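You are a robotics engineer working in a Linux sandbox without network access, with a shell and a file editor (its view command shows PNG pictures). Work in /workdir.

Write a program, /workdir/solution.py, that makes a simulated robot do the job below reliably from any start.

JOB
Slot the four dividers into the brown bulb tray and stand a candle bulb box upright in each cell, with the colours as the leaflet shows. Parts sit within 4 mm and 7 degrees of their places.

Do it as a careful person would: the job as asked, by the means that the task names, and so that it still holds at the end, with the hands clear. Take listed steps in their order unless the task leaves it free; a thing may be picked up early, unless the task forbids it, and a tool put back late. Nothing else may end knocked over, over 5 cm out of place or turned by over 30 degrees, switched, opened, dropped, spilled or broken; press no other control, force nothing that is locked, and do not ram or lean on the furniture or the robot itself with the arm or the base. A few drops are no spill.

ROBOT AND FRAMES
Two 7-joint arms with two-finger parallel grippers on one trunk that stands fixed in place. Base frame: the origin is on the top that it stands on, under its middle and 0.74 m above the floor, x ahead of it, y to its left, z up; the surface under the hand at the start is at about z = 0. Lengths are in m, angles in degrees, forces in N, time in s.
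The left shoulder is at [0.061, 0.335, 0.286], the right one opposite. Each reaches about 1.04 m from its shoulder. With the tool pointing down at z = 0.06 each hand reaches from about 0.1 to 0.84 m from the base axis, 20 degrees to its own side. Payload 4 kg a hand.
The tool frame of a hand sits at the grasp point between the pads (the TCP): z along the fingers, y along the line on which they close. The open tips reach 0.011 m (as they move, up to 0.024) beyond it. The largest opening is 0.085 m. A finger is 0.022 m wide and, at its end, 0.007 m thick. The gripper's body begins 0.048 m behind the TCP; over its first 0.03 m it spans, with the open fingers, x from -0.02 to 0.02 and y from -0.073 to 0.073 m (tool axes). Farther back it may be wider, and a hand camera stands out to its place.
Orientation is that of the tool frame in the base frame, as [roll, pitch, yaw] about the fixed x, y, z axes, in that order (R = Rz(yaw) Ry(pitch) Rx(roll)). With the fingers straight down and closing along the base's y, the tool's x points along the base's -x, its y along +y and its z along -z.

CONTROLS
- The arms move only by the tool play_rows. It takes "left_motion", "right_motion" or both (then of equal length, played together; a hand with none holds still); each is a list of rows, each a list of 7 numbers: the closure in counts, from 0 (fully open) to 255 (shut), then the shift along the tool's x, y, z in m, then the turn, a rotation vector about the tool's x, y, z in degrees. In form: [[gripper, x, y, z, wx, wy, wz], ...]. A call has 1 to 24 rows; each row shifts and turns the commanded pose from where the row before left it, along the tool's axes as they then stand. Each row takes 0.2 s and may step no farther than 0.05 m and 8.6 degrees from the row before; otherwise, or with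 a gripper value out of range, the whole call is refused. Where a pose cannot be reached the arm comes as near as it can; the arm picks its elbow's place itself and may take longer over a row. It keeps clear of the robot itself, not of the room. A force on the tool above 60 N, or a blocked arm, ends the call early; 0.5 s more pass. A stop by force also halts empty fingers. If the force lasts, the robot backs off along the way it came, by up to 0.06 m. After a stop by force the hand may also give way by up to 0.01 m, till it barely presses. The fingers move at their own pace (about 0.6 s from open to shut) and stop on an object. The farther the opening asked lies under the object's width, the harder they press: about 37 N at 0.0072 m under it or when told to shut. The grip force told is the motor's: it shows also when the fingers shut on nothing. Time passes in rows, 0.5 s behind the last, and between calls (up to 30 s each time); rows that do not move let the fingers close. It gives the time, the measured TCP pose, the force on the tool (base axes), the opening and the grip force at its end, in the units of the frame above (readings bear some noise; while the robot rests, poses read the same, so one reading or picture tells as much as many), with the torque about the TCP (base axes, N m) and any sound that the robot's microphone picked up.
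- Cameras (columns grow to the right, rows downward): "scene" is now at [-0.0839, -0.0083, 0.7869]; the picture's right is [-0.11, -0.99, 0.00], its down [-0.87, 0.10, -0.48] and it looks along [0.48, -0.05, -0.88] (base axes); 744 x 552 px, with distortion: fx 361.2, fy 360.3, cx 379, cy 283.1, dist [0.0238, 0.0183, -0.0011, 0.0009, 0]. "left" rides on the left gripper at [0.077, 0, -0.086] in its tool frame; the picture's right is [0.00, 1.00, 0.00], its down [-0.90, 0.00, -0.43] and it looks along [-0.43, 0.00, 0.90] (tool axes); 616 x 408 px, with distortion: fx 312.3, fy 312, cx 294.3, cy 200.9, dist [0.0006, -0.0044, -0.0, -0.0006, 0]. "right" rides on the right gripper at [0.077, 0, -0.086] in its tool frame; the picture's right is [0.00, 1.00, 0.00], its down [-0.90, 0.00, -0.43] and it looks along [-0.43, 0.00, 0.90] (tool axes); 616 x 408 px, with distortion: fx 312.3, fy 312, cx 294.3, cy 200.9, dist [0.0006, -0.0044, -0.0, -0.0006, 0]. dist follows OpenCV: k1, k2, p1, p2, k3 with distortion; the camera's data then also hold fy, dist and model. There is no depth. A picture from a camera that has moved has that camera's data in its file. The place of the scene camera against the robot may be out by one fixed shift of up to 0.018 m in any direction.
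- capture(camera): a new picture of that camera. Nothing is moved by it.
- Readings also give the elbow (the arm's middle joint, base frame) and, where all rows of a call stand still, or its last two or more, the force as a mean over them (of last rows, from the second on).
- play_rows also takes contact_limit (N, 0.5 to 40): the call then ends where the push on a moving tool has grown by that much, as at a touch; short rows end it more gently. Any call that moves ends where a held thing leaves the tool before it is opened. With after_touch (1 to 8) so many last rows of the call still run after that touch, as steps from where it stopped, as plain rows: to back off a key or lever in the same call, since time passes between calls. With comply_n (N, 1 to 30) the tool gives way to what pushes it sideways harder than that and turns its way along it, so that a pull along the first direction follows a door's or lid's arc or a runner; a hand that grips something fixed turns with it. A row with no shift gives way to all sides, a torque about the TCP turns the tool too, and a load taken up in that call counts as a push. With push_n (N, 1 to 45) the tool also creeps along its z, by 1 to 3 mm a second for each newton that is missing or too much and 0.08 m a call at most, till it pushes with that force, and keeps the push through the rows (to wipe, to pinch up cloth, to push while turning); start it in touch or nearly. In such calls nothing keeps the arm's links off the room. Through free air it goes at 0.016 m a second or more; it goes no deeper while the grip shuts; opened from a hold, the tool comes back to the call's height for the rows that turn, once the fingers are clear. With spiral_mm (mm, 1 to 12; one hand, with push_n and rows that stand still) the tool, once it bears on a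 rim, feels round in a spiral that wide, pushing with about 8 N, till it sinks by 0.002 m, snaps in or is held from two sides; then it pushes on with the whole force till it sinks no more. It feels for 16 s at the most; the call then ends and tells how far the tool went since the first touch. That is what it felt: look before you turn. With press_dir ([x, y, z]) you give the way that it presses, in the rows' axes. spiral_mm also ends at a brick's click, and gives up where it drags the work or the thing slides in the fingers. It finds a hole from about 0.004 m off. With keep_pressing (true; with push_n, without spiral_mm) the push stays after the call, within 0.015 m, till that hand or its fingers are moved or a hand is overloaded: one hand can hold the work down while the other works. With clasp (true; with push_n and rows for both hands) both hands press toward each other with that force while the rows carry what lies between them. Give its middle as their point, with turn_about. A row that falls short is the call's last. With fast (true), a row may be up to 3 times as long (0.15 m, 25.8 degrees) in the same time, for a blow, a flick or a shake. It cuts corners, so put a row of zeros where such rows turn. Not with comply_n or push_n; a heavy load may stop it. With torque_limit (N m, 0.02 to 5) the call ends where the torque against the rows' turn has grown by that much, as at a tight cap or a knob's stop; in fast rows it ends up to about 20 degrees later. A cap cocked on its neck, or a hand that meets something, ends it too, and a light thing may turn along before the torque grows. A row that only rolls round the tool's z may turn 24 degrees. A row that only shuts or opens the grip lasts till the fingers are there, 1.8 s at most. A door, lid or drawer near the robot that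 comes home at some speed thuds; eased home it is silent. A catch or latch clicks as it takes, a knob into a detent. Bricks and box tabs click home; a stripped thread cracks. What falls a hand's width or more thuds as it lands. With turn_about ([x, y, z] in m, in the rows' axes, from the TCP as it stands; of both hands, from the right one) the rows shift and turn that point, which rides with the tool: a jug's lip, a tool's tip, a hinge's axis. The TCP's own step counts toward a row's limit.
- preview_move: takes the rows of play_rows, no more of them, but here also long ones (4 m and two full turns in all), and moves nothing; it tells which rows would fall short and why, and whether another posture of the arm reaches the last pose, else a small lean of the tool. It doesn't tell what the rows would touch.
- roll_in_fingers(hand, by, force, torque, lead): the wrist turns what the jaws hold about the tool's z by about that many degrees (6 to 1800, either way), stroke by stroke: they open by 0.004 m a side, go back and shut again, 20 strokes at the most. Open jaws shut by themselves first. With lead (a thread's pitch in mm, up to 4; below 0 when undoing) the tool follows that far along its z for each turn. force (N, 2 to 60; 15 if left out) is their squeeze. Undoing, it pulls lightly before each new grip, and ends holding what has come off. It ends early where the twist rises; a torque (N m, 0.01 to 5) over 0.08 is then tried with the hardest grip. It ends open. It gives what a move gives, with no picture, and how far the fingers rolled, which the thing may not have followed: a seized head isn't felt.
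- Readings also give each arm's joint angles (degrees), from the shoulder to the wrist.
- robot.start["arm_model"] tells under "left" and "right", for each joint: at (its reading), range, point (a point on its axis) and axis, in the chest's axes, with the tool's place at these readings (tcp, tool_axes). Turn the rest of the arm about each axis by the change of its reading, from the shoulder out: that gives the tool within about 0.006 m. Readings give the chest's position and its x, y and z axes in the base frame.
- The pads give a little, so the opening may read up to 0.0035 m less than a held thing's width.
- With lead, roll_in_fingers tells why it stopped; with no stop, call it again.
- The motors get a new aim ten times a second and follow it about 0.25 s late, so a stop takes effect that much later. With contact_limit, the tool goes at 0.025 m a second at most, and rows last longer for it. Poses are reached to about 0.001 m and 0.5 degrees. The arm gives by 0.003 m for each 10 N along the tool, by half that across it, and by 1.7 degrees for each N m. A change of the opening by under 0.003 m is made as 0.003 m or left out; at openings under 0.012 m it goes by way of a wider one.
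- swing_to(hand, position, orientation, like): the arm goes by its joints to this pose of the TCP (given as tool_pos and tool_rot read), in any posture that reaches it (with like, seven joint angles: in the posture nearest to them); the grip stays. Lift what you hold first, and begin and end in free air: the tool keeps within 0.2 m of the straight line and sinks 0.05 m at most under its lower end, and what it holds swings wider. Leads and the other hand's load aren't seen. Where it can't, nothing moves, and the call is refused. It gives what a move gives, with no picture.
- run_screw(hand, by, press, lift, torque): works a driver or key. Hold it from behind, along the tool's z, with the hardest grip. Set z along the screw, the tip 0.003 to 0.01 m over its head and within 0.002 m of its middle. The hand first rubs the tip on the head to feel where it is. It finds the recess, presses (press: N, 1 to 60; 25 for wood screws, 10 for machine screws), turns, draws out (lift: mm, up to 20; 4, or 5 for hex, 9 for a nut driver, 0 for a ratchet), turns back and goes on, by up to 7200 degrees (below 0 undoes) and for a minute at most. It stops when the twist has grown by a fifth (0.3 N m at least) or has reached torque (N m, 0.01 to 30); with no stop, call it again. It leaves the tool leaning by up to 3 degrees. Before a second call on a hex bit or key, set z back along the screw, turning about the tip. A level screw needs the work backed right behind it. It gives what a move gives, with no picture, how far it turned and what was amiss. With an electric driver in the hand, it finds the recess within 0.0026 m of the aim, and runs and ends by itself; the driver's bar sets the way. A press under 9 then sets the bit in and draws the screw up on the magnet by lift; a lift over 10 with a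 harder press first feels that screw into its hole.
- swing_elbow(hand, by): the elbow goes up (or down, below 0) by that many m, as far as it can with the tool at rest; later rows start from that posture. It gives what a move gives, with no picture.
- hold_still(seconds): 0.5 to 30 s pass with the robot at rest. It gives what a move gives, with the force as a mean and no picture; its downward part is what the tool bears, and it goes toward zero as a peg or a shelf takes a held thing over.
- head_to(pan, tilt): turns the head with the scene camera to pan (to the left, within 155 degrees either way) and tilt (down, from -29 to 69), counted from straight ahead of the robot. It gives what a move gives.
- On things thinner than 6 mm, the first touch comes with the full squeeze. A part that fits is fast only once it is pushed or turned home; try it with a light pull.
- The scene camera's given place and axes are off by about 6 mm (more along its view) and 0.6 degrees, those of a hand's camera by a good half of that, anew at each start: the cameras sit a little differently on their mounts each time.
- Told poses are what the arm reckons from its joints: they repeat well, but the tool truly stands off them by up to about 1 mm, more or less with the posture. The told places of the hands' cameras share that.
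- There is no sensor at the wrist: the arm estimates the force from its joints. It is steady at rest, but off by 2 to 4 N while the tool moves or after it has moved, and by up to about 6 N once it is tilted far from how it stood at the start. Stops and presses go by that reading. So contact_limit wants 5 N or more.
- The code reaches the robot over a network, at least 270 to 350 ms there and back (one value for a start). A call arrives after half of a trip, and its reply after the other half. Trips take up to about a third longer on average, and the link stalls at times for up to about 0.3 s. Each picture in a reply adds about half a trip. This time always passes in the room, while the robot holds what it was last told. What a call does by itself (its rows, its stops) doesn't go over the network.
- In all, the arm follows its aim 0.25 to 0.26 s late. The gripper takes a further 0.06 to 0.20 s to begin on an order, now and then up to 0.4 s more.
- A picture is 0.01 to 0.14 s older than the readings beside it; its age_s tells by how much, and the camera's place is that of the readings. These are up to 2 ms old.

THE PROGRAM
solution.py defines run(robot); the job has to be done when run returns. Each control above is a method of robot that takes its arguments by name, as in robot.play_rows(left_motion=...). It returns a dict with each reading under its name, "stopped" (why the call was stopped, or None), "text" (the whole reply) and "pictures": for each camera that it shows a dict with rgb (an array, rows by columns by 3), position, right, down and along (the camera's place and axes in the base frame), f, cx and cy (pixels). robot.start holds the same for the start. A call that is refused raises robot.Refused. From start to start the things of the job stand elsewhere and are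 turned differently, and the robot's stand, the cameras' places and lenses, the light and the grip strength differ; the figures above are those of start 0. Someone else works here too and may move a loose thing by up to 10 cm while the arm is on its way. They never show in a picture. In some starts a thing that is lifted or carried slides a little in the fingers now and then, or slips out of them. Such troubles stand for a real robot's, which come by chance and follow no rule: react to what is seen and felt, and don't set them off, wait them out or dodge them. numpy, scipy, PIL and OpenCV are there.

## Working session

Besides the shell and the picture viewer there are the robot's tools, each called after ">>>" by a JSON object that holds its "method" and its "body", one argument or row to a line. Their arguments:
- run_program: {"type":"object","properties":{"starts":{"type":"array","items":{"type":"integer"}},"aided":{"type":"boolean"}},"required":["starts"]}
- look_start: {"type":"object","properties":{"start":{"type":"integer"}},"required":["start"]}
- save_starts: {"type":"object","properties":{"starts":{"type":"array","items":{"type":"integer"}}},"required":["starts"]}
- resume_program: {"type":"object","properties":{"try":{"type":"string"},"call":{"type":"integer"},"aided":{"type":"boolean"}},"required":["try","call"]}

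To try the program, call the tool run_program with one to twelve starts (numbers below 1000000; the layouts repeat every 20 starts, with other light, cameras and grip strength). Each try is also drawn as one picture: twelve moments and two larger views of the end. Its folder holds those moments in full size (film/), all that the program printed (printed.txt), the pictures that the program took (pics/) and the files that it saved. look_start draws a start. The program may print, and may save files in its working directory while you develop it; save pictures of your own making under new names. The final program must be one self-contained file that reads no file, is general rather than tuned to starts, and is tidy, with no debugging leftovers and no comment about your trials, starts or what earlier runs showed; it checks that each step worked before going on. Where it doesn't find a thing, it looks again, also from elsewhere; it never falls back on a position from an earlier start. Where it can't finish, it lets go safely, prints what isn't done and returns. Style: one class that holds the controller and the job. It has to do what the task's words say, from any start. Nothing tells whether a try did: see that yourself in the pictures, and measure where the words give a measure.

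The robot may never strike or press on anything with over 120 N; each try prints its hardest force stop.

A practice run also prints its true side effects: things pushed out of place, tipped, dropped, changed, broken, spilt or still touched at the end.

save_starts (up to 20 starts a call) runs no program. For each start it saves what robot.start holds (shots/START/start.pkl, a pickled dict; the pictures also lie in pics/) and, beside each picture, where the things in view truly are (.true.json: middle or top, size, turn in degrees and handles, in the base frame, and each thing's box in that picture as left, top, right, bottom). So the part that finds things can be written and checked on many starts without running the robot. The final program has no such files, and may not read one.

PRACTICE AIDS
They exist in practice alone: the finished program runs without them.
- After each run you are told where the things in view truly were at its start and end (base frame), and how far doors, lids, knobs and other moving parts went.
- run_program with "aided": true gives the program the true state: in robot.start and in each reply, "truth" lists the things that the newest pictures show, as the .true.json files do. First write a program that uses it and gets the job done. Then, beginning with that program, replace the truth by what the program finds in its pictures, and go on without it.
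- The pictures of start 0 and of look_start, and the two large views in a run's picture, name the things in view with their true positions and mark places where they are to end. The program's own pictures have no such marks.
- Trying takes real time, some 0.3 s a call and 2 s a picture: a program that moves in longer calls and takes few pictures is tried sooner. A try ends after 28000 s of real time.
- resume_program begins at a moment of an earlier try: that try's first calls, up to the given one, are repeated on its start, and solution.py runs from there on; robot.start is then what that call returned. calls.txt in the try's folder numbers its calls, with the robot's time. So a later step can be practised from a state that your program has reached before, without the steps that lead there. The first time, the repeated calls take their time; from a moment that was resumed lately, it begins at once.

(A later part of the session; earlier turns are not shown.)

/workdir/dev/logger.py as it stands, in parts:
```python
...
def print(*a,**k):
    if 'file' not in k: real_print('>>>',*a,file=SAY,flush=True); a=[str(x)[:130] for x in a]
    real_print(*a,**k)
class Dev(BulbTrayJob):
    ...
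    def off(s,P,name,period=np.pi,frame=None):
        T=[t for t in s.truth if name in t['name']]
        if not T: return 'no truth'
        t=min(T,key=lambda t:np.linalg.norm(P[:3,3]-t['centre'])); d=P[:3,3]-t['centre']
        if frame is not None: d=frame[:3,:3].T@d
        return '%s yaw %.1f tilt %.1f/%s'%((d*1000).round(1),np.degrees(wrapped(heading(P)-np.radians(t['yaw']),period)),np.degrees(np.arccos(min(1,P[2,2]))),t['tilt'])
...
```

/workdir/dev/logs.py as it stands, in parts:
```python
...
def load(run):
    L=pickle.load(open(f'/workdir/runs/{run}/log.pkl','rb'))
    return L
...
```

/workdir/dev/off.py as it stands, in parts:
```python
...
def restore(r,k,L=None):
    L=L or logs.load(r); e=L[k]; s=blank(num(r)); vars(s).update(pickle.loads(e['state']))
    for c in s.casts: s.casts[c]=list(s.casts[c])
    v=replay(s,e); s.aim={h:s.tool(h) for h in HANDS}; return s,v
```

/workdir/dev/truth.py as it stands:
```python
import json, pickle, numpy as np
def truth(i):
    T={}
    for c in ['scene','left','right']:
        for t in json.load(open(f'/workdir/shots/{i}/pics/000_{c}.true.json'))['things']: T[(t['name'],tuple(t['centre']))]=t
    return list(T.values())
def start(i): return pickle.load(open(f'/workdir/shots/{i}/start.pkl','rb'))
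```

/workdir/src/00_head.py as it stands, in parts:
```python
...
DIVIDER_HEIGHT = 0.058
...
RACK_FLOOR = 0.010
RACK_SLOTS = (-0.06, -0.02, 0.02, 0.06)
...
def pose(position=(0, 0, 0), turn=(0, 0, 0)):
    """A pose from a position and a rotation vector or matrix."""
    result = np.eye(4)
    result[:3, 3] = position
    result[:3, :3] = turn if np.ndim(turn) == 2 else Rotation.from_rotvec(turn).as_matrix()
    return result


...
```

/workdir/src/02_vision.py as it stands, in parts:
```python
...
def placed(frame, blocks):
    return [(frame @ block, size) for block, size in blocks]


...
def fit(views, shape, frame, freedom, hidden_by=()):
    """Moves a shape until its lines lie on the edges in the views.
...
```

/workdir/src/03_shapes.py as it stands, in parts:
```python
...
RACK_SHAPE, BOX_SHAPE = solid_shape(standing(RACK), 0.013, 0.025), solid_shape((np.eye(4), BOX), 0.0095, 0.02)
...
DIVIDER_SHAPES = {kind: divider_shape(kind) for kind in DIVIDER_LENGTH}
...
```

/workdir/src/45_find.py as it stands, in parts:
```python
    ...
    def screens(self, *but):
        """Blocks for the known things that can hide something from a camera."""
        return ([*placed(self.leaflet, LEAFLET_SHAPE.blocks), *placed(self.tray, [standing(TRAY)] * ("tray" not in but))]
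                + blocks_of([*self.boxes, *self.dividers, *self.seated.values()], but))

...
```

```bash
cd /workdir && ls runs/011 runs/011/* | head -60; cat dev/logger.py; cat dev/off.py; cat dev/logs.py; cat dev/v1.py
```

```text
# ---- development wrapper: logs pictures, truth and steps
import pickle, time, traceback, functools, inspect
np.set_printoptions(suppress=True,linewidth=200,precision=2)
SAY=open('say.txt','w'); real_print=print
def print(*a,**k):
    if 'file' not in k: real_print('>>>',*a,file=SAY,flush=True); a=[str(x)[:130] for x in a]
    real_print(*a,**k)
class Dev(BulbTrayJob):
    log=[]; truth=[]; depth=0
    def say(s,*a): print('%6.1f'%s.readings['clock'],*a,file=SAY,flush=True)
    def look(s,camera):
        cap=s.robot.capture; got={}
        def spy(camera): r=cap(camera=camera); got.update(r); return r
        real=s.robot; s.robot=Record(capture=spy)
        try: v=super().look(camera)
        finally: s.robot=real
        p=dict(got['pictures'][camera]); p['rgb']=cv2.imencode('.png',p['rgb'])[1]; s.truth=got.get('truth',[]); v.truth=s.truth; v.n=len(s.log)
        tag=' '.join(f.function for f in inspect.stack()[1:4] if f.function not in('wrap','look_at','overview','persist'))
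        state=pickle.dumps({k:getattr(s,k) for k in ('mounts','tray','rack','leaflet','boxes','dividers','seated','load','pattern','wall','unseen','casts')})
        s.log.append(dict(tag=tag,cam=camera,pic=p,truth=s.truth,state=state,read={k:v for k,v in s.readings.items() if k not in('pictures','truth')}))
        return v
    def off(s,P,name,period=np.pi,frame=None):
        T=[t for t in s.truth if name in t['name']]
        if not T: return 'no truth'
        t=min(T,key=lambda t:np.linalg.norm(P[:3,3]-t['centre'])); d=P[:3,3]-t['centre']
        if frame is not None: d=frame[:3,:3].T@d
        return '%s yaw %.1f tilt %.1f/%s'%((d*1000).round(1),np.degrees(wrapped(heading(P)-np.radians(t['yaw']),period)),np.degrees(np.arccos(min(1,P[2,2]))),t['tilt'])
    def calibrate_hand(s,h):
        V=super().calibrate_hand(h); s.say('cal',h,len(V),'tray',s.off(s.tray@pose((0,0,0.04)),'brown bulb tray',np.pi/2),'mount',((s.mounts[h]-CAMERA_MOUNT)[:3,3]*1000).round(1)); return V
    def read_leaflet(s,v): super().read_leaflet(v); s.say('pattern',''.join(s.pattern[c][0] for c in CELLS),'boxes',len(s.boxes))
    def search_bench(s):
        n=len(s.log); super().search_bench()
        if len(s.log)>n: s.say('searched',len(s.log)-n,'missing',dict(s.missing_boxes()),'boxes',len(s.boxes))
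    def find_dividers(s,*a):
        super().find_dividers(*a); s.say('rack',s.off(s.rack@pose((0,0,.013)),'rack',np.pi/2),[(d.kind,s.off(d.pose,' divider',frame=d.pose)) for d in s.dividers])
    def pick_up(s,plan,*a):
        try: super().pick_up(plan,*a)
        finally: s.say(' pick',plan.hand,plan.thing.kind,plan.thing.pose[:2,3].round(2),'lean %.0f gap %.3f'%(np.degrees(np.arccos(-plan.grasp[2,2].clip(-1,1))),plan.gap),s.off(plan.thing.pose,plan.thing.kind+' ',np.pi/2,plan.thing.pose@plan.grasp),'F',s.readings[plan.hand+'_grasp_force'],'#',len(s.log)-1)
    def measure_hold(s,view,box):
        a=view.carrier@box.in_hand; super().measure_hold(view,box); b=view.carrier@box.in_hand
        s.say('   hold was',s.off(a,box.kind+' c',np.pi/2,a),'now',s.off(b,box.kind+' c',np.pi/2,a),'#',view.n)
    def refit_tray(s,view,held):
        c=super().refit_tray(view,held); s.say('   tray',s.off(s.tray@pose((0,0,0.04)),'brown bulb tray',np.pi/2),'kept' if np.allclose(c,np.eye(4)) else '',*(['card',s.off(view.carrier@held.in_hand,held.kind+' d',np.pi,view.carrier@held.in_hand)] if held.kind not in COLOURS else [])); return c
    def lower(s,hand,target,*a):
        r=super().lower(hand,target,*a)
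        if r>(a[0] if a else 0)+0.004: s.say('   lowered to',round(r*1000,1))
        return r
    def enter_cell(s,*a):
        r=super().enter_cell(*a)
        if not r: s.say('   BLOCKED',a[2])
        return r
    def move(s,hand,*p,**o):
        r=super().move(hand,*p,**o)
        if r and (o.get('contact_limit')!=7 or 'force on the tool' not in r): s.say('   stop',r[:90],s.tool(hand)[:3,3],s.readings[hand+'_ft_force'])
        return r
    def take_reply(s,hand,reply,aim):
        h=[l for l in reply['text'].split('\n') if 'heard' in l]
        if h: s.say('HEARD',h)
        if 'left the tool' in (reply['stopped'] or ''): s.say('SLIPPED',reply['stopped'][:40],reply[hand+'_tool_pos'],'from',s.load[hand] and s.load[hand].pose[:3,3].round(3))
        return super().take_reply(hand,reply,aim)
    def press_home(s,*a): s.say('   PRESS'); super().press_home(*a)
    def divider_error(s,views,slot):
        e=super().divider_error(views,slot); s.say('   check',slot,e if e is None else round(e*1000,1),s.off(s.slot_pose(slot),' divider')); return e
    def box_error(s,view,cell):
        e=super().box_error(view,cell); s.say('   check',cell,e if e is None else round(e*1000,1),s.off(s.cell_pose(cell),'bulb box',np.pi/2),'#',view.n); return e
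#HOOKS
def run(robot):
    j=Dev(robot); t=time.process_time()
    try: j.work()
    finally: pickle.dump(j.log,open('log.pkl','wb')); print('cpu',round(time.process_time()-t),'pictures',len(j.log),'clock',j.readings['clock'])
import sys; sys.path.insert(0,'/workdir/dev')
from truth import truth,start
import glob
exec(''.join(open(f).read() for f in sorted(glob.glob('/workdir/src/*.py'))))
class FakeRobot:
    class Refused(Exception): pass
    def __init__(s,st): s.start=st
def make(i):
    s=BulbTrayJob(FakeRobot(start(i))); s.readings=dict(s.readings)
    for t in truth(i):
        c,y=np.array(t['centre']),np.radians(t['yaw']); n=t['name']; kind=n.split()[0]
        if 'tray leaflet' in n: s.leaflet=upright(c[0],c[1],0,y+np.pi/2)@pose((-0.0965,0,0))
        elif 'bulb tray' in n: s.tray=upright(c[0],c[1],0,y+np.pi/2); s.wall=c[1]-0.595
        elif 'rack' in n: s.rack=upright(c[0],c[1],0,y)
        elif 'bulb box' in n: s.boxes.append(Record(kind=kind,pose=upright(*c,y),size=BOX))
        elif ' divider' in n: s.dividers.append(Record(kind=kind,pose=upright(*c,y),size=np.array([DIVIDER_LENGTH[kind],CARD,DIVIDER_HEIGHT])))
    def swing(p):
        hand,j=p.hand,p.joints
        s.readings[hand+'_joint angles']=np.degrees(j); T=s.forward(hand,j[None])[0][0]
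        s.readings[hand+'_tool_pos']=T[:3,3]; s.readings[hand+'_tool_rot']=Rotation.from_matrix(T[:3,:3]).as_euler('xyz',degrees=True); s.aim[hand]=T
    s.swing=swing
    for h in HANDS: s.park(h)
    return s
import logs
np.set_printoptions(suppress=True,linewidth=200,precision=2)
def blank(i):
    s=BulbTrayJob(FakeRobot(start(i%20))); s.readings=dict(s.readings); return s
def replay(s,e):
    s.readings=dict(e['read']); s.robot.capture=lambda camera:{'pictures':{camera:dict(e['pic'],rgb=logs.rgb(e))}}
    for h in HANDS: s.opening[h]=s.readings[h+'_grip_width']
    v=s.look(e['cam']); v.truth=e.get('truth'); v.tag=e['tag']; return v
def tpose(T,name):
    o=[]
    for t in T:
        c,y=np.array(t['centre']),np.radians(t['yaw'])
        if name in t['name']:
            o.append(upright(c[0],c[1],0,y+np.pi/2)@pose((-0.0965,0,0)) if 'leaflet' in name else upright(c[0],c[1],0,y+np.pi/2) if 'tray' in name else upright(c[0],c[1],0,y) if 'rack' in name else upright(*c,y))
    return o
def show(v,sc=1,mask=False):
    im=np.clip(v.image,0,None)**0.8*150
    if mask: im[...,0]+=60*(v.nearness>0)
    return cv2.resize(np.clip(im,0,255).astype(np.uint8),None,fx=sc,fy=sc,interpolation=cv2.INTER_CUBIC)
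def draw(im,v,frame,lines,col=(255,0,255),sc=1):
    for l in lines:
        p=(project(v,apply(frame,l[:6].reshape(2,3)))+.5)*sc-.5
        if p.min()>-5e3: cv2.line(im,np.int32(p[0]*8),np.int32(p[1]*8),col,1,cv2.LINE_AA,3)
def drawfit(im,v,f,sc=1):
    for p in f.parts:
        if p.view is v:
            for q,w,n in zip(project(v,apply(f.pose,p.points)),p.weights,p.normals):
                q=(q+.5)*sc-.5; d=n[::-1]*[1,-1]*2*sc; cv2.line(im,np.int32((q-d)*8),np.int32((q+d)*8),(int(255*(1-w)),int(255*w),0),1,cv2.LINE_AA,3)
def err(a,b,period=np.pi): return np.r_[(a[:3,3]-b[:3,3])*1000,np.degrees(wrapped(heading(a)-heading(b),period))]
RICH=['005_start0']+['007_start%d'%i for i in (1,2,3,4)]+['008_start%d'%i for i in (4,5,6,7,8,9)]
def calibrated(r):
    import pickle
    M=pickle.load(open('/workdir/v/mounts.pkl','rb')); s=blank(int(r.split('start')[1]))
    for h in HANDS: s.mounts[h]=M[r,h]
    return s,logs.load(r)
def strip(v,F,w,h,res,marks=(-0.0015,0.0015)):
    u,vv=np.meshgrid(np.arange(-w/2,w/2,res),np.arange(h/2,-h/2,-res))
    im=cv2.remap(v.image,project(v,apply(F,np.dstack([u,vv,0*u]))).astype(np.float32),None,cv2.INTER_CUBIC)
    im=np.clip(im,0,None)**0.8*190; im=np.clip(im,0,255).astype(np.uint8)
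    for g in marks:
        y=int(round((h/2-g)/res)); im[y,::6]=(0,255,255)
    return im
LEAN=['009_start%d'%i for i in list(range(10,20))+[0,1]]
def num(r): return int(r.split('start')[1])
def first_truth(r,L):
    T=list(truth(num(r)))
    for e in L:
        if e['tag'].split()[0] in ('gripped','carried'): break
        for t in e['truth']:
            if not any(u['name']==t['name'] and np.linalg.norm(np.subtract(u['centre'],t['centre']))<0.012 for u in T): T.append(t)
    return T
import pickle
def restore(r,k,L=None):
    L=L or logs.load(r); e=L[k]; s=blank(num(r)); vars(s).update(pickle.loads(e['state']))
    for c in s.casts: s.casts[c]=list(s.casts[c])
    v=replay(s,e); s.aim={h:s.tool(h) for h in HANDS}; return s,v
import pickle,cv2,numpy as np
def load(run):
    L=pickle.load(open(f'/workdir/runs/{run}/log.pkl','rb'))
    return L
def rgb(e): return cv2.imdecode(e['pic']['rgb'],1)
def sheet(ims,cols,out='/workdir/v/a.png',sc=1.0,gain=True):
    o=[]
    for i in ims:
        if gain: g=np.percentile(i,99); i=np.clip(255*(i/max(g,40))**0.8,0,255).astype(np.uint8)
        if sc!=1: i=cv2.resize(i,None,fx=sc,fy=sc,interpolation=cv2.INTER_CUBIC if sc>1 else cv2.INTER_AREA)
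        o.append(i)
    H=max(i.shape[0] for i in o); W=max(i.shape[1] for i in o)
    o=[np.pad(i,((0,H-i.shape[0]),(0,W-i.shape[1]),(0,0))) for i in o]
    while len(o)%cols: o.append(o[0]*0)
    cv2.imwrite(out,np.vstack([np.hstack(o[k:k+cols]) for k in range(0,len(o),cols)])[...,::-1])
import sys; sys.path.insert(0,'/workdir/dev')
import logs
L=logs.load(sys.argv[1])
if len(sys.argv)==2:
    print([(i,e['tag']) for i,e in enumerate(L)])
else:
    idx=eval(sys.argv[2]); logs.sheet([logs.rgb(L[i]) for i in idx],int(sys.argv[3]),sc=float(sys.argv[4]) if len(sys.argv)>4 else 1)ls: cannot access 'runs/011': No such file or directory
ls: cannot access 'runs/011/*': No such file or directory
```

```bash
cd /workdir && ls runs; ls runs/011_start9; cat runs/011_start9/say.txt; cat runs/011_start9/printed.txt; echo; cat runs/011_start2/say.txt | head -30; cat runs/011_start13/say.txt
```

```text
002_start0
003_start0
004_start0
005_start0
006_start0
007_start1
007_start2
007_start3
007_start4
008_start4
008_start5
008_start6
008_start7
008_start8
008_start9
009_start0
009_start1
009_start10
009_start11
009_start12
009_start13
009_start14
009_start15
009_start16
009_start17
009_start18
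009_start19
010_start0
010_start1
011_start12
011_start13
011_start16
011_start18
011_start19
011_start2
011_start8
011_start9
calls.txt
film
film.png
log.pkl
pics
printed.txt
say.txt
solution.py
  52.2 cal right 7 tray [ 0.3 -0.9 -0. ] yaw 0.2 tilt 0.0/0 mount [-2.8  0.5  4.6]
  52.2 pattern obbggbbo boxes 8
 110.4 cal left 7 tray [-0.2 -0.  -0. ] yaw 0.0 tilt 0.0/0 mount [-1.9 -0.4  1.4]
 131.2 rack [-0.   0.2  0. ] yaw -0.3 tilt 0.0/0 [('long', '[-4.6  0.9 -0. ] yaw -0.7 tilt 0.2/0'), ('long', '[-4.6  0.3  0. ] yaw -0.6 tilt 0.1/0'), ('long', '[-4.4  1.3 -0. ] yaw -0.3 tilt 1.0/0'), ('long', '[1.  0.6 0. ] yaw -0.5 tilt 0.1/0')]
 150.8  pick left long [0.26 0.19] lean 0 gap 0.013 [ 1.  -0.3 -0. ] yaw -0.7 tilt 0.0/0 F 24.3 # 19
 154.5    tray [-0.1 -0.4 -0. ] yaw 0.0 tilt 0.0/0  card [0.4 0.2 0.1] yaw 0.2 tilt 0.0/0
 178.5    check long divider -0.5 [-0.1 -1.4 -0. ] yaw 0.0 tilt 0.0/0
 195.9 rack [-0.7  0.5  0. ] yaw -0.4 tilt 0.0/0 [('short', '[-0.2  0.3 -0. ] yaw -0.4 tilt 0.5/0'), ('long', '[ 4.8  0.2 -0. ] yaw -0.5 tilt 0.2/0'), ('long', '[ 0.3  0.9 -0. ] yaw -0.4 tilt 1.0/0')]
 217.6  pick left short [0.15 0.15] lean 0 gap 0.013 [ 0.2  0.1 -0. ] yaw -0.2 tilt 0.0/0 F 23.8 # 27
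 227.9    tray [-0.3  0.  -0. ] yaw 0.1 tilt 0.0/0  card [-2.8  0.   4.9] yaw -0.0 tilt 0.1/7
 231.8    lowered to 57.2
 236.0    lowered to 57.2
 240.8    lowered to 44.1
 246.7    lowered to 12.9
 268.9 rack [-0.2 -0.3  0. ] yaw -0.2 tilt 0.0/0 [('long', '[ 3.2 -0.3 -0. ] yaw -0.2 tilt 0.1/0'), ('long', '[-0.3  0.3 -0. ] yaw -0.2 tilt 0.9/0')]
>>> Trying again: no short divider can be taken
 292.5 rack [-0.2 -0.3  0. ] yaw -0.1 tilt 0.0/0 [('long', '[ 2.9 -0.1  0. ] yaw -0.0 tilt 0.1/0'), ('short', '[ 0.2 -1.1 -0. ] yaw -0.0 tilt 1.8/0')]
 317.0  pick left short [0.23 0.18] lean 0 gap 0.013 [-0.2  0.2  0. ] yaw -0.2 tilt 0.0/0 F 23.5 # 37
 322.7    tray [-4.3 -1.4 -7. ] yaw 0.0 tilt 0.0/10  card [0.7 0.4 0.3] yaw 0.1 tilt 0.2/0
 327.0    lowered to 46.7
 331.7    lowered to 45.6
 335.6    lowered to 68.0
 339.4    lowered to 64.5
 343.6    lowered to 58.1
 348.1    lowered to 52.5
 352.6    lowered to 52.4
>>> Trying again: the left divider does not go in
 393.6 rack [ 0.3 -0.6  0. ] yaw -0.2 tilt 0.0/0 [('short', '[-1.   0.4 -0. ] yaw -0.2 tilt 0.2/0'), ('long', '[ 2.3  1.3 -0. ] yaw -0.1 tilt 0.8/0')]
 417.3  pick left short [0.19 0.16] lean 0 gap 0.014 [ 1.  -0.4  0. ] yaw -0.2 tilt 0.0/0 F 24.2 # 44
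 426.8    tray [-3.3 -1.4 -7. ] yaw 0.0 tilt 0.0/10 kept card [-1.1  0.  -0.3] yaw -0.1 tilt 0.0/0
 431.1    lowered to 47.8
 435.5    lowered to 48.6
 440.2    lowered to 43.5
 445.0    lowered to 42.8
 449.8    lowered to 39.5
 454.8    lowered to 39.0
 459.6    lowered to 40.2
>>> Trying again: the left divider does not go in
 503.5 rack [ 0.1 -0.7  0. ] yaw -0.1 tilt 0.0/0 [('short', '[ 0.8 -0.2 -0. ] yaw 0.1 tilt 0.3/0'), ('short', '[1.1 0.5 0. ] yaw 0.1 tilt 0.2/0')]
 527.8  pick left short [0.23 0.18] lean 0 gap 0.013 [-1.1  0.9  0. ] yaw -0.1 tilt 0.0/0 F 23.9 # 51
 533.6    tray [-7.4 -0.5 -8. ] yaw 2.1 tilt 0.0/10  card [1.  0.3 0.1] yaw 0.2 tilt 0.1/0
 537.8    lowered to 48.0
 542.3    lowered to 47.2
 545.9    lowered to 69.9
 550.6    lowered to 43.7
 555.4    lowered to 43.9
 560.2    lowered to 41.2
 564.0    lowered to 66.5
>>> Trying again: the left divider does not go in
 578.2    lowered to 16.4
>>> Trying again: the short part slipped out of the fingers
 607.5 rack [0.4 0.1 0. ] yaw -0.1 tilt 0.0/0 [('short', '[-0.2  0.6  0. ] yaw 0.1 tilt 0.2/0')]
 631.1  pick left short [0.19 0.17] lean 0 gap 0.019 [ 0.2 -0.2 -0. ] yaw -0.0 tilt 0.0/0 F 23.4 # 58
 640.8    tray [-3.4 -1.5 -7. ] yaw 1.1 tilt 0.0/10 kept card [-0.7 -1.1 -0.4] yaw -0.0 tilt 0.1/0
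 645.0    lowered to 47.8
 649.5    lowered to 48.9
 653.5    lowered to 57.2
 657.9    lowered to 49.2
 662.4    lowered to 49.0
 666.1    lowered to 71.5
 670.7    lowered to 47.5
>>> Stopped: the left divider does not go in. Not done: left divider, right divider, box 1 of the back row, box 2 of the back row, box 3 of the back row, box 4 of the back row, box 1 of the front row, box 2 of the front row, box 3 of the front row, box 4 of the front row.
 687.9    lowered to 17.6
>>> cpu 23 pictures 60 clock 687.9
Trying again: no short divider can be taken
Trying again: the left divider does not go in
Trying again: the left divider does not go in
Trying again: the left divider does not go in
Trying again: the short part slipped out of the fingers
Stopped: the left divider does not go in. Not done: left divider, right divider, box 1 of the back row, box 2 of the back row, box
cpu 23 pictures 60 clock 687.9

  59.5 cal right 7 tray [-0.  -0.3 -0. ] yaw -0.3 tilt 0.0/0 mount [-4.   2.2 -1.9]
  59.5 pattern obbggbbo boxes 8
 113.9 cal left 7 tray [ 0.1  0.  -0. ] yaw 0.3 tilt 0.0/0 mount [ 1.1  0.2 -0.2]
 134.8 rack [-0.1  0.6  0. ] yaw 0.4 tilt 0.0/0 [('short', '[-0.   0.3  0. ] yaw 0.3 tilt 0.0/0'), ('long', '[-5.3  0.1 -0. ] yaw -0.2 tilt 0.1/0'), ('short', '[-1.  1. -0.] yaw 0.3 tilt 1.0/0'), ('long', '[-0.2 -0.1 -0. ] yaw 0.2 tilt 0.2/0')]
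 154.4  pick left long [0.31 0.15] lean 0 gap 0.013 [-0.2  0.1 -0. ] yaw 0.1 tilt 0.0/0 F 31.9 # 19
 156.9    tray [-0.2 -0.8 -0. ] yaw 0.7 tilt 0.0/0  card [-0.2 -0.3 -0.2] yaw 0.5 tilt 0.1/0
 183.4    check long divider -0.1 [-0.2  0.2 -0. ] yaw -0.3 tilt 0.0/0
 201.4  pick left short [0.27 0.14] lean 0 gap 0.013 [-1.  -0.7 -0. ] yaw 0.5 tilt 0.0/0 F 31.4 # 24
 206.7    tray [ 0.2  0.9 -0. ] yaw 0.3 tilt 0.0/0  card [-1.3 -0.5 -0.3] yaw -0.0 tilt 0.2/0
 234.9  pick left short [0.2  0.12] lean 0 gap 0.013 [0.  0.1 0. ] yaw 0.2 tilt 0.0/0 F 31.7 # 27
 242.4    tray [-0.4  0.9 -0. ] yaw 0.3 tilt 0.0/0  card [-0.5 -0.  -0.1] yaw 0.1 tilt 0.2/0
 265.9 rack [0.3 0.5 0. ] yaw 0.3 tilt 0.0/0 [('long', '[5.1 0.1 0. ] yaw 0.3 tilt 0.6/0')]
>>> Trying again: no short divider can be taken
 288.3 rack [-0.3  0.3  0. ] yaw 0.4 tilt 0.0/0 [('short', '[ 0.2 -0.4 -0. ] yaw 0.6 tilt 0.1/0')]
 302.8  pick left short [0.24 0.13] lean 0 gap 0.019 [ 0.2 -0.3  0. ] yaw 0.6 tilt 0.0/0 F 31.4 # 37
 308.7    tray [-0.6  0.6 -0. ] yaw 0.3 tilt 0.0/0  card [ 1.  -0.4  0.5] yaw 0.4 tilt 0.1/0
 340.7    check middle divider 0.5 [ 0.4 -0.4 -0. ] yaw -89.7 tilt 0.0/0
 340.7    check left divider 0.9 [ 0.1 -0.4 -0. ] yaw 0.3 tilt 0.0/0
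 340.7    check right divider 0.8 [ 0.7 -0.4 -0. ] yaw 0.3 tilt 0.0/0
 362.2  pick right orange [ 0.5  -0.34] lean 0 gap 0.032 [-0.2  0.3  0. ] yaw -0.0 tilt 0.0/0 F 10.5 # 42
 366.5    hold was [-0.  -1.1 -0. ] yaw 0.3 tilt 0.2/0 now [-0.  -1.2 -0.2] yaw 0.1 tilt 0.4/0 # 43
 366.5    tray [ 0.4  1.7 -0. ] yaw -0.1 tilt 0.0/0 
 382.8    check (0, 0) 0.2 [ 0.4 -0.4 -0. ] yaw -0.1 tilt 0.0/0 # 44
 401.1  pick right blue [ 0.44 -0.55] lean 0 gap 0.053 [-0.2  0.3  0. ] yaw -0.8 tilt 0.0/0 F 10.5 # 46
 407.9    hold was [ 0.2 -0.4  0.2] yaw 0.1 tilt 0.1/0 now [-0.  -0.3  0.3] yaw 0.2 tilt 0.3/0 # 47
 407.9    tray [-1.   1.1 -0. ] yaw -0.2 tilt 0.0/0 
 415.0    stop stopped in row 12 (right hand): the force on the tool changed by as much as was asked; the [ 0.33 -0.11  0.17] [-0.9, 2.3, 1.0]
 418.9    BLOCKED (1, 1)
 418.9    hold was [-0.1  0.8  2.6] yaw -0.2 tilt 0.2/2 now [0.2 0.3 0.6] yaw 0.1 tilt 1.6/2 # 48
 418.9    tray [-0.9  1.1 -0. ] yaw -0.2 tilt 0.0/0 
  60.0 cal right 7 tray [-0.1 -0.4 -0. ] yaw -0.0 tilt 0.0/0 mount [-3.2  0.4  2.9]
  60.0 pattern obbggbbo boxes 7
  67.9 searched 1 missing {} boxes 8
 115.0 cal left 6 tray [-0.5 -0.1 -0. ] yaw 0.4 tilt 0.0/0 mount [-0.5  0.1  2.8]
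 135.2 rack [0.1 0.2 0. ] yaw 1.0 tilt 0.0/0 [('short', '[ 0.9  0.3 -0. ] yaw 0.7 tilt 0.4/0'), ('short', '[-0.1 -0.5  0. ] yaw 0.9 tilt 0.2/0'), ('short', '[ 0.3 -1.2 -0. ] yaw 1.3 tilt 1.4/0'), ('long', '[-0.2  0.3  0. ] yaw 0.8 tilt 0.6/0')]
 152.7  pick left long [0.29 0.08] lean 15 gap 0.014 [ 0.2  0.9 -0.1] yaw 0.5 tilt 0.0/0 F 23.6 # 19
 155.9    tray [-0.9 -0.3 -0. ] yaw 0.3 tilt 0.0/0  card [-0.1 -0.9 -0.6] yaw -0.4 tilt 0.3/0
>>> Stopped: the left hand gets no view of [ 0.34 -0.21  0.07]. Not done: middle divider, left divider, right divider, box 1 of the back row, box 2 of the back row, box 3 of the back row, box 4 of the back row, box 1 of the front row, box 2 of the front row, box 3 of the front row, box 4 of the front row.
>>> cpu 11 pictures 22 clock 179.0
```

```bash
cd /workdir && python3 dev/v1.py 011_start9; awk '$0 ~ /./' runs/011_start9/calls.txt | sed -n 1,3p; grep -n -E " 2(1[0-9]|2[0-9]|3[0-9]|4[0-9]|5[0-9])\.[0-9]" runs/011_start9/calls.txt | cut -c1-220 | head -50; python3 dev/v1.py 011_start9 "[27,28,29,38]" 2 1.3
```

```text
[(0, 'find_fixtures set_up'), (1, 'calibrate_hand calibrate_hand'), (2, 'calibrate_hand calibrate_hand'), (3, 'calibrate_hand calibrate_hand'), (4, 'calibrate_hand calibrate_hand'), (5, 'calibrate_hand calibrate_hand'), (6, 'calibrate_hand calibrate_hand'), (7, 'calibrate_hand calibrate_hand'), (8, 'calibrate_hand calibrate_hand'), (9, 'calibrate_hand calibrate_hand'), (10, 'calibrate_hand calibrate_hand'), (11, 'calibrate_hand calibrate_hand'), (12, 'calibrate_hand calibrate_hand'), (13, 'calibrate_hand calibrate_hand'), (14, 'calibrate_hand calibrate_hand'), (15, 'find_rack slot_divider'), (16, 'find_rack slot_divider'), (17, 'find_dividers find_dividers'), (18, 'pick_up pick_up slot_divider'), (19, 'pick_up pick_up slot_divider'),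 (20, 'slot_divider fit_dividers'), (21, 'check_dividers fit_dividers'), (22, 'check_dividers fit_dividers'), (23, 'find_rack slot_divider'), (24, 'find_rack slot_divider'), (25, 'find_dividers find_dividers'), (26, 'pick_up pick_up slot_divider'), (27, 'pick_up pick_up slot_divider'), (28, 'slot_divider fit_dividers'), (29, 'find_rack slot_divider'), (30, 'find_rack slot_divider'), (31, 'find_dividers find_dividers'), (32, 'fit_dividers'), (33, 'find_rack slot_divider'), (34, 'find_rack slot_divider'), (35, 'find_dividers find_dividers'), (36, 'pick_up pick_up slot_divider'), (37, 'pick_up pick_up slot_divider'), (38, 'slot_divider fit_dividers'), (39, 'fit_dividers'), (40, 'find_rack slot_divider'), (41, 'find_rack slot_divider'), (42, 'find_dividers find_dividers'), (43, 'pick_up pick_up slot_divider'), (44, 'pick_up pick_up slot_divider'), (45, 'slot_divider fit_dividers'), (46, 'fit_dividers'), (47, 'find_rack slot_divider'), (48, 'find_rack slot_divider'), (49, 'find_dividers find_dividers'), (50, 'pick_up pick_up slot_divider'), (51, 'pick_up pick_up slot_divider'), (52, 'slot_divider fit_dividers'), (53, 'fit_dividers'), (54, 'find_rack slot_divider'), (55, 'find_rack slot_divider'), (56, 'find_dividers find_dividers'), (57, 'pick_up pick_up slot_divider'), (58, 'pick_up pick_up slot_divider'), (59, 'slot_divider fit_dividers')]
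1 0.9 s play_rows
2 2.0 s play_rows
3 4.7 s swing_to
84:84 210.3 s play_rows
85:85 210.6 s capture
86:86 213.6 s play_rows
87:87 215.4 s play_rows
88:88 217.6 s play_rows
89:89 220.4 s swing_to
90:90 223.0 s swing_to
91:91 225.6 s swing_to
92:92 227.9 s swing_to
93:93 228.2 s capture
94:94 229.8 s play_rows
95:95 231.8 s play_rows
96:96 232.9 s play_rows
97:97 234.0 s play_rows
98:98 236.0 s play_rows
99:99 237.1 s play_rows
100:100 238.3 s play_rows
101:101 240.8 s play_rows
102:102 241.9 s play_rows
103:103 242.9 s play_rows
104:104 246.7 s play_rows
105:105 248.2 s play_rows
106:106 249.8 s play_rows
107:107 252.7 s swing_to
108:108 255.2 s swing_to
109:109 256.5 s head_to
110:110 256.9 s capture
```

View /workdir/v/a.png

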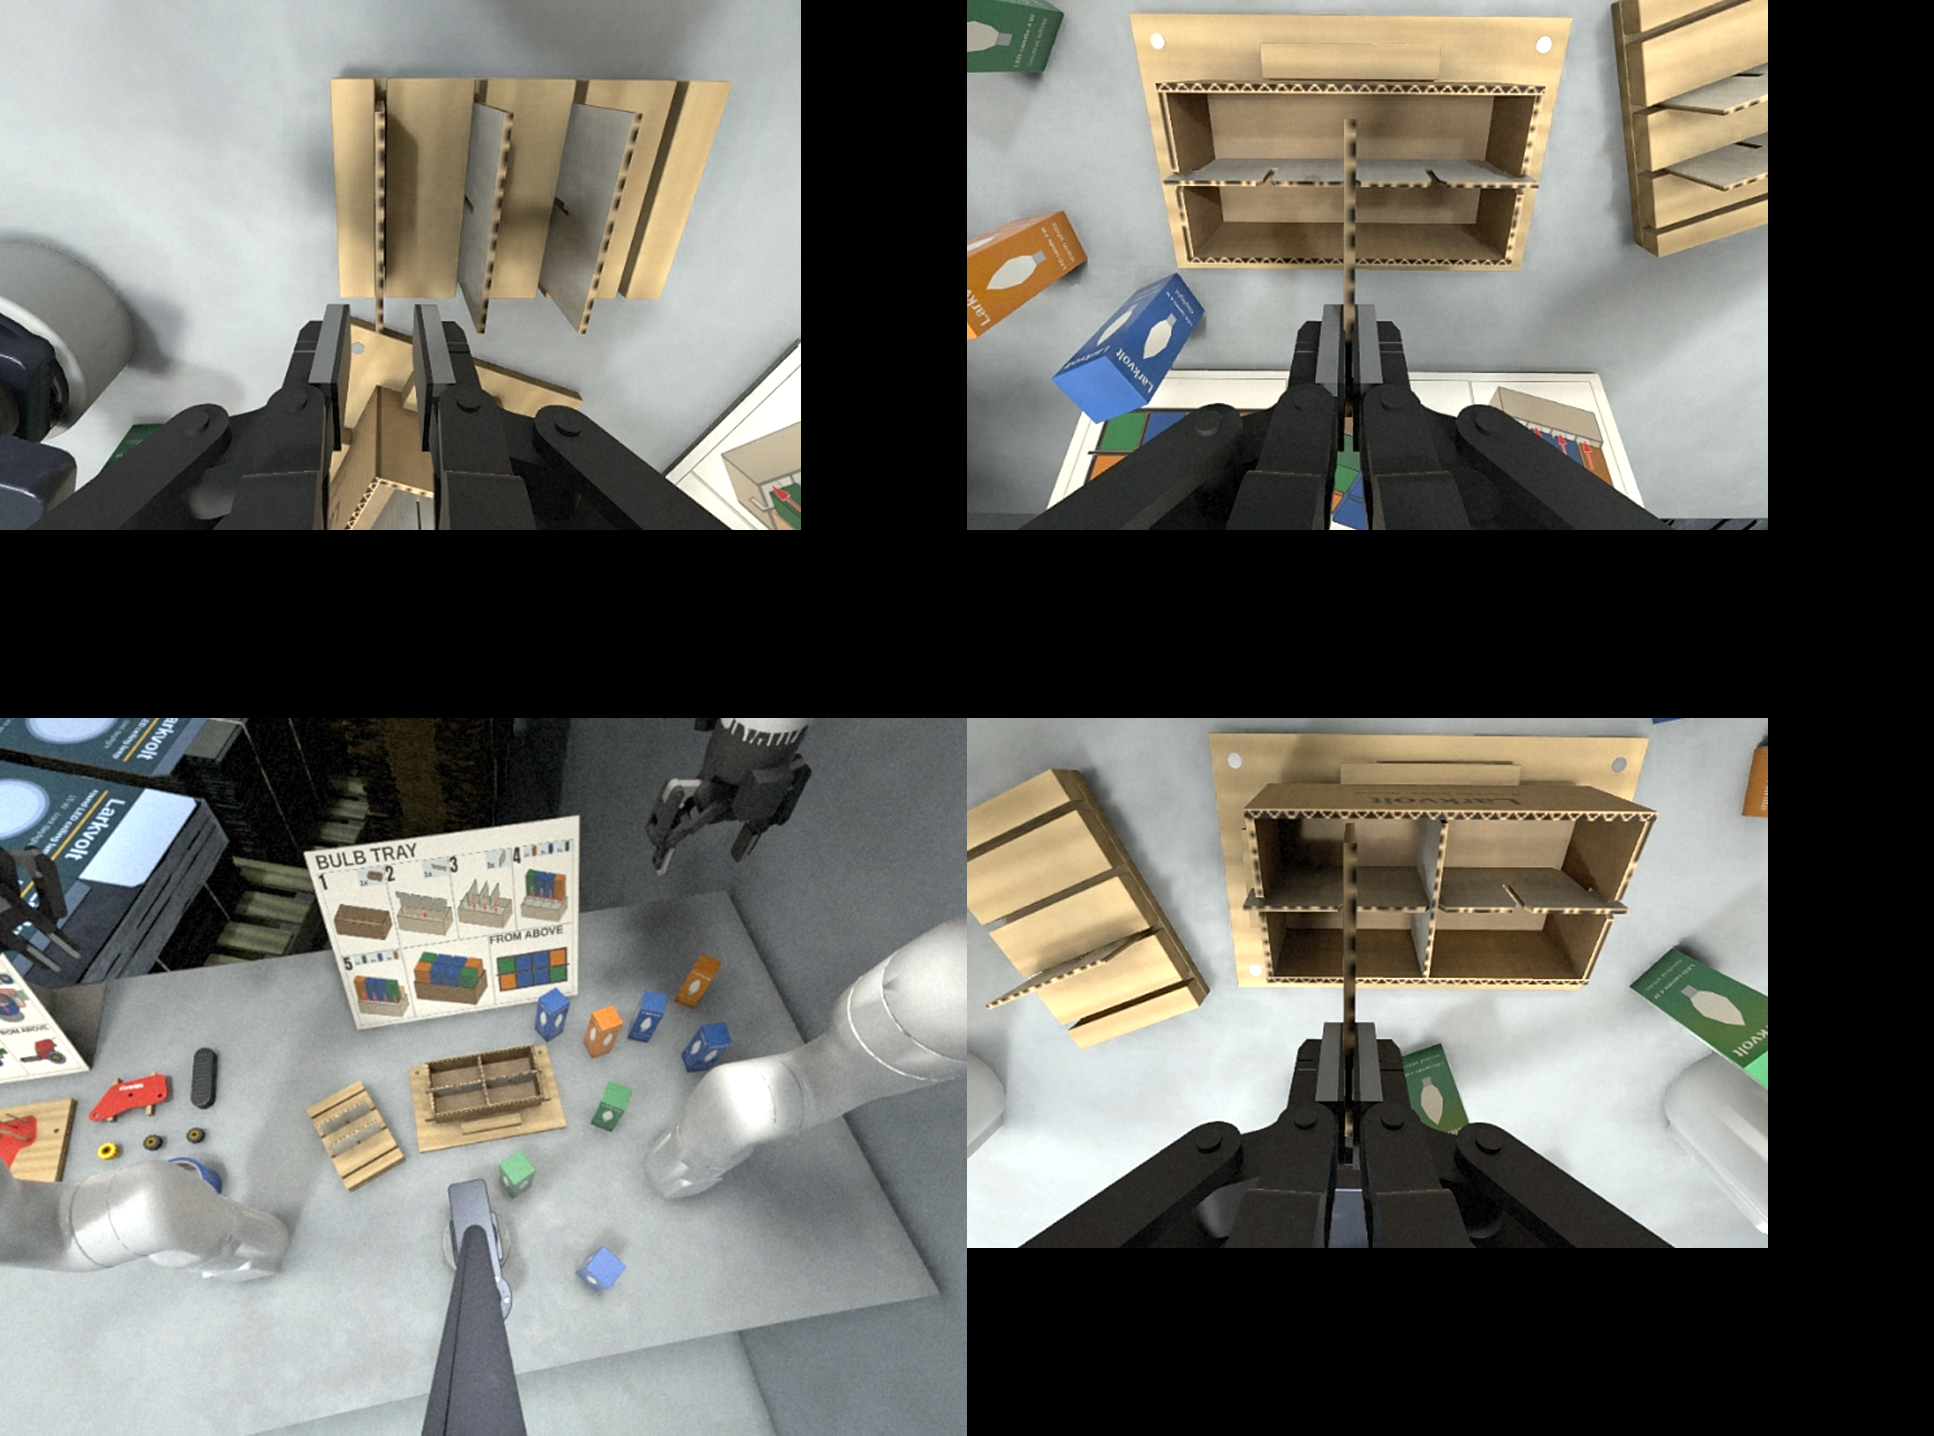

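```bash
cd /workdir && grep -H " card \[" runs/01*/say.txt | awk -F'card' '{print $1 "|" $2}' | sed -E 's/runs\/0//; s/\/say.txt: *([0-9.]+) .*\|/ \1 /' | awk '{s=$0; n=split(s,a,"/"); if (a[n]+0>=1 || s ~ /[ \[-][2-9]\.[0-9]*[] ]/) print}' | head -30; echo; grep -H "hold was" runs/01*/say.txt | grep -E "/[1-9]|[ \[-]([2-9]|1[0-9])\.[0-9]* *\] yaw.*now" | sed -E 's/runs\///; s/\/say.txt//' | cut -c1-170; grep -H -E "SLIP|HEARD|BLOCKED|Trying" runs/01*/say.txt | grep -v start9 | cut -c1-170
```

```text
11_start9 227.9  [-2.8  0.   4.9] yaw -0.0 tilt 0.1/7

011_start16: 557.0    hold was [ 0.1  0.3 -0.3] yaw 0.3 tilt 0.3/1 now [ 0.   0.1 -0. ] yaw 0.2 tilt 0.5/1 # 63
011_start16: 584.0    hold was [ 0.4  0.8 -0.8] yaw -0.2 tilt 0.2/1 now [ 0.   0.5 -0.8] yaw 0.1 tilt 0.5/1 # 66
011_start18: 296.5    hold was [-0.2  0.2  7.4] yaw -0.3 tilt 0.2/0 now [-0.8  0.1 -0.6] yaw -0.3 tilt 0.2/0 # 36
011_start18: 484.8    hold was [-0.2 -1.2  4. ] yaw -0.4 tilt 0.1/0 now [-0.1 -1.1  0.5] yaw -0.7 tilt 0.3/0 # 55
011_start2: 418.9    hold was [-0.1  0.8  2.6] yaw -0.2 tilt 0.2/2 now [0.2 0.3 0.6] yaw 0.1 tilt 1.6/2 # 48
011_start2: 538.6    hold was [-1.   0.1  7.3] yaw -0.0 tilt 0.3/1 now [ 0.2  0.2 -0.7] yaw 0.0 tilt 0.9/1 # 60
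011_start2: 675.6    hold was [-0.1  0.4  0.3] yaw -0.4 tilt 0.2/1 now [0.  0.8 0.1] yaw -0.6 tilt 0.5/1 # 74
011_start2: 746.1    hold was [ 0.5 -0.9 -0.6] yaw -0.5 tilt 0.1/1 now [ 0.7 -0.4 -0.8] yaw -0.7 tilt 0.6/1 # 81
011_start8: 454.9    hold was [-0.8  0.3  1.7] yaw 0.1 tilt 0.1/1 now [-0.4  0.1 -0.5] yaw 0.1 tilt 0.6/1 # 52
011_start8: 482.9    hold was [-0.3 -0.2  3.5] yaw -0.1 tilt 0.3/0 now [-0.7 -0.5  0.4] yaw -0.3 tilt 0.5/0 # 55
runs/011_start2/say.txt:>>> Trying again: no short divider can be taken
runs/011_start2/say.txt: 418.9    BLOCKED (1, 1)
```

```bash
cd /workdir && cat > /tmp/a.py <<'E'
import sys; sys.path.insert(0,'/workdir/dev')
import logs,glob,os,numpy as np
from scipy.spatial.transform import Rotation as R
np.set_printoptions(suppress=True,precision=1)
for d in sorted(glob.glob('/workdir/runs/00[789]*')):
    r=os.path.basename(d)
    try: L=logs.load(r)
    except Exception as e: continue
    last=None
    for e in L:
        t=e['tag'].split()[0]
        if t not in('gripped','carried'): continue
        h=e['cam']
        if h=='scene': continue
        p=np.array(e['read'][h+'_tool_pos']); Rm=R.from_euler('xyz',e['read'][h+'_tool_rot'],degrees=True).as_matrix()
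        T=[u for u in e['truth'] if 'divider' in u['name'] and 'rack' not in u['name'] or 'bulb box' in u['name']]
        if not T: continue
        u=min(T,key=lambda u:np.linalg.norm(p-u['centre'])); loc=Rm.T@(u['centre']-p)*1000
        if t=='gripped': last=(u['name'],loc)
        elif last and last[0]==u['name'] and np.linalg.norm(loc-last[1])>1.8: print(r,u['name'],last[1],loc-last[1],u['tilt'])
E
python3 /tmp/a.py
```

```text
007_start2 blue candle bulb box [18.2  0.2 51.7] [ 0.8 -0.2  3.6] 1
007_start3 blue candle bulb box [-0.9  0.9 45.2] [ 0.7 -1.7 -0.2] 0
008_start5 blue candle bulb box [ 0.3 -0.6 45.1] [0.2 1.2 3. ] 0
008_start5 blue candle bulb box [ 0.1 -0.4 55.3] [-0.   0.9  5.2] 0
008_start6 short divider [22.3 -0.1 31.9] [-0.7  0.1  1.7] 2
008_start6 orange candle bulb box [-0.3  0.4 45.9] [ 0.5 -0.4  3.7] 0
008_start6 blue candle bulb box [ 0.1 -0.1 45.2] [0.1 0.7 5. ] 0
008_start8 green candle bulb box [ 7.2 -0.2 45. ] [ 0.4 -0.   2.2] 1
008_start8 green candle bulb box [ 0.2  0.1 45.2] [ 0.4 -0.4  4.7] 0
```

```bash
cd /workdir && cat > dev/d1.py <<'E'
exec(open('/workdir/dev/off.py').read())
import os
for r in sys.argv[1:]:
    L=logs.load(r)
    for k,e in enumerate(L):
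        if not e['tag'].startswith('find_dividers'): continue
        s,v=restore(r,k,L); s2,v0=restore(r,k-1,L); views=[v0,v]
        hidden = s.screens() + placed(s.rack, RACK_SHAPE.blocks)
        for slot in RACK_SLOTS:
            middle = s.rack @ pose((0, slot, RACK_FLOOR + DIVIDER_HEIGHT / 2))
            T=[t['name'].split()[0] for t in e['truth'] if 'divider' in t['name'] and 'rack' not in t['name'] and np.linalg.norm(t['centre']-middle[:3,3])<0.02]
            o=''
            for kind, shape in DIVIDER_SHAPES.items():
                found = fit(views, shape, middle, (0.004, 0.0012, 0, 0.015, 0, 0.012), hidden)
                top=fit(views, shape.top, found.pose, (0, 0.0005, 0, 0, 0, 0.005), hidden)
                o+=' | %s %.2f top %.2f '%(kind[0],found.support,top.support)+' '.join(''.join(str(min(9,int(w*10))) for w in p.weights) for p in top.parts)
            print(r[4:],k,(T or ['-'])[0][0],o)
E
python3 dev/d1.py 011_start9 011_start2 011_start13 011_start8 | head -60
```

```text
start9 17 s  | l 0.23 top 0.51 0889999400 000799998000 | s 0.64 top 0.95 99999 99999
start9 17 s  | l 0.26 top 0.53 0899999000 006399999010 | s 0.62 top 0.95 99999 99999
start9 17 s  | l 0.27 top 0.51 0699999001 000499997007 | s 0.62 top 0.93 99998 99999
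start9 17 l  | l 0.63 top 0.77 99788770999 99473998838 | s 0.52 top 0.72 98287 87099
start9 25 s  | l 0.23 top 0.48 00099999220 00099999700 | s 0.57 top 0.93 99999 99999
start9 25 s  | l 0.31 top 0.58 099999930 000999997007 | s 0.67 top 0.94 99999 99999
start9 25 s  | l 0.31 top 0.52 0999997100 000999998200 | s 0.68 top 0.94 89999 99999
start9 25 -  | l 0.09 top 0.04 000001122000 000000000000 | s 0.05 top 0.01 00000 00000
start9 31 -  | l 0.07 top 0.03 000000000600 000000000000 | s 0.09 top 0.09 40000 40000
start9 31 s  | l 0.29 top 0.53 099999800 000999998000 | s 0.64 top 0.93 99999 99999
start9 31 s  | l 0.32 top 0.55 099999700 000899998400 | s 0.65 top 0.94 99999 99999
start9 31 -  | l 0.09 top 0.11 000004532007 000000000000 | s 0.05 top 0.00 00000 00000
start9 35 -  | l 0.08 top 0.04 000000000700 000000000010 | s 0.07 top 0.04 30000 00000
start9 35 s  | l 0.28 top 0.54 099999900 000999998000 | s 0.65 top 0.94 99999 99999
start9 35 s  | l 0.30 top 0.49 00099999900 000889999200 | s 0.67 top 0.93 89999 99999
start9 35 -  | l 0.11 top 0.05 00000000070 000000000000 | s 0.13 top 0.09 01321 00000
start9 42 -  | l 0.08 top 0.11 75000000540 00000000000 | s 0.24 top 0.00 00000 00000
start9 42 s  | l 0.25 top 0.48 089988800 000078887014 | s 0.57 top 0.88 99899 88888
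start9 42 s  | l 0.25 top 0.54 0999998000 000988899008 | s 0.65 top 0.92 98899 99999
start9 42 -  | l 0.13 top 0.10 00000004000 004000040080 | s 0.08 top 0.00 00000 00000
start9 49 -  | l 0.06 top 0.04 200040000000 000000000000 | s 0.11 top 0.04 30000 00000
start9 49 s  | l 0.25 top 0.44 0987553200 000788998001 | s 0.62 top 0.79 77778 88876
start9 49 s  | l 0.28 top 0.45 000888879000 000788887700 | s 0.58 top 0.84 88889 88877
start9 49 -  | l 0.11 top 0.05 000000000800 000000000000 | s 0.28 top 0.16 03423 00000
start9 56 -  | l 0.07 top 0.05 0000000900 0000000000 | s 0.29 top 0.01 00000 00000
start9 56 s  | l 0.27 top 0.47 088776600 000166776708 | s 0.54 top 0.73 88776 56677
start9 56 s  | l 0.21 top 0.16 00007050000 000600000870 | s 0.35 top 0.16 08041 00000
start9 56 -  | l 0.14 top 0.10 00034550000 000002000000 | s 0.08 top 0.01 00000 00000
start2 17 s  | l 0.20 top 0.43 000979998000 000489986002 | s 0.57 top 0.93 99999 99999
start2 17 s  | l 0.26 top 0.52 00789999018 012099985700 | s 0.60 top 0.92 99999 99998
start2 17 s  | l 0.26 top 0.44 000589998005 000899874000 | s 0.59 top 0.90 99998 99888
start2 17 l  | l 0.56 top 0.74 788798570888 599175888898 | s 0.49 top 0.66 99075 77189
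start2 31 -  | l 0.10 top 0.03 01000010000 000201000000 | s 0.09 top 0.04 00000 20000
start2 31 s  | l 0.26 top 0.50 0089999800 100898997000 | s 0.57 top 0.92 99999 89999
start2 31 -  | l 0.17 top 0.06 000000000 010000007300 | s 0.23 top 0.13 40033 00000
start2 31 -  | l 0.10 top 0.05 20000021000 000000100000 | s 0.11 top 0.08 00031 00010
start2 35 -  | l 0.09 top 0.03 0000000000 00010000000 | s 0.14 top 0.02 10000 00000
start2 35 s  | l 0.25 top 0.41 007787670 000567776000 | s 0.55 top 0.72 56778 77777
start2 35 -  | l 0.16 top 0.06 0000000070 000000002000 | s 0.17 top 0.01 00000 00000
start2 35 -  | l 0.06 top 0.04 02000000000 00000000100 | s 0.07 top 0.03 00001 00000
start13 17 s  | l 0.19 top 0.41 00788998000 000078987000 | s 0.55 top 0.91 99998 89999
start13 17 s  | l 0.21 top 0.42 00789998000 000099997000 | s 0.57 top 0.91 99999 89998
start13 17 s  | l 0.21 top 0.37 00099888000 000099884000 | s 0.55 top 0.88 99987 88998
start13 17 l  | l 0.51 top 0.71 99798470777 99282787886 | s 0.40 top 0.64 99067 76088
start8 17 l  | l 0.56 top 0.72 688076985798 78988707199 | s 0.49 top 0.66 68088 88078
start8 17 s  | l 0.23 top 0.41 000899991000 000999980000 | s 0.58 top 0.93 89999 99999
start8 17 s  | l 0.24 top 0.42 000899889000 000899990000 | s 0.64 top 0.93 99999 99999
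start8 17 s  | l 0.20 top 0.45 000889988700 000899980000 | s 0.59 top 0.92 89999 99999
```

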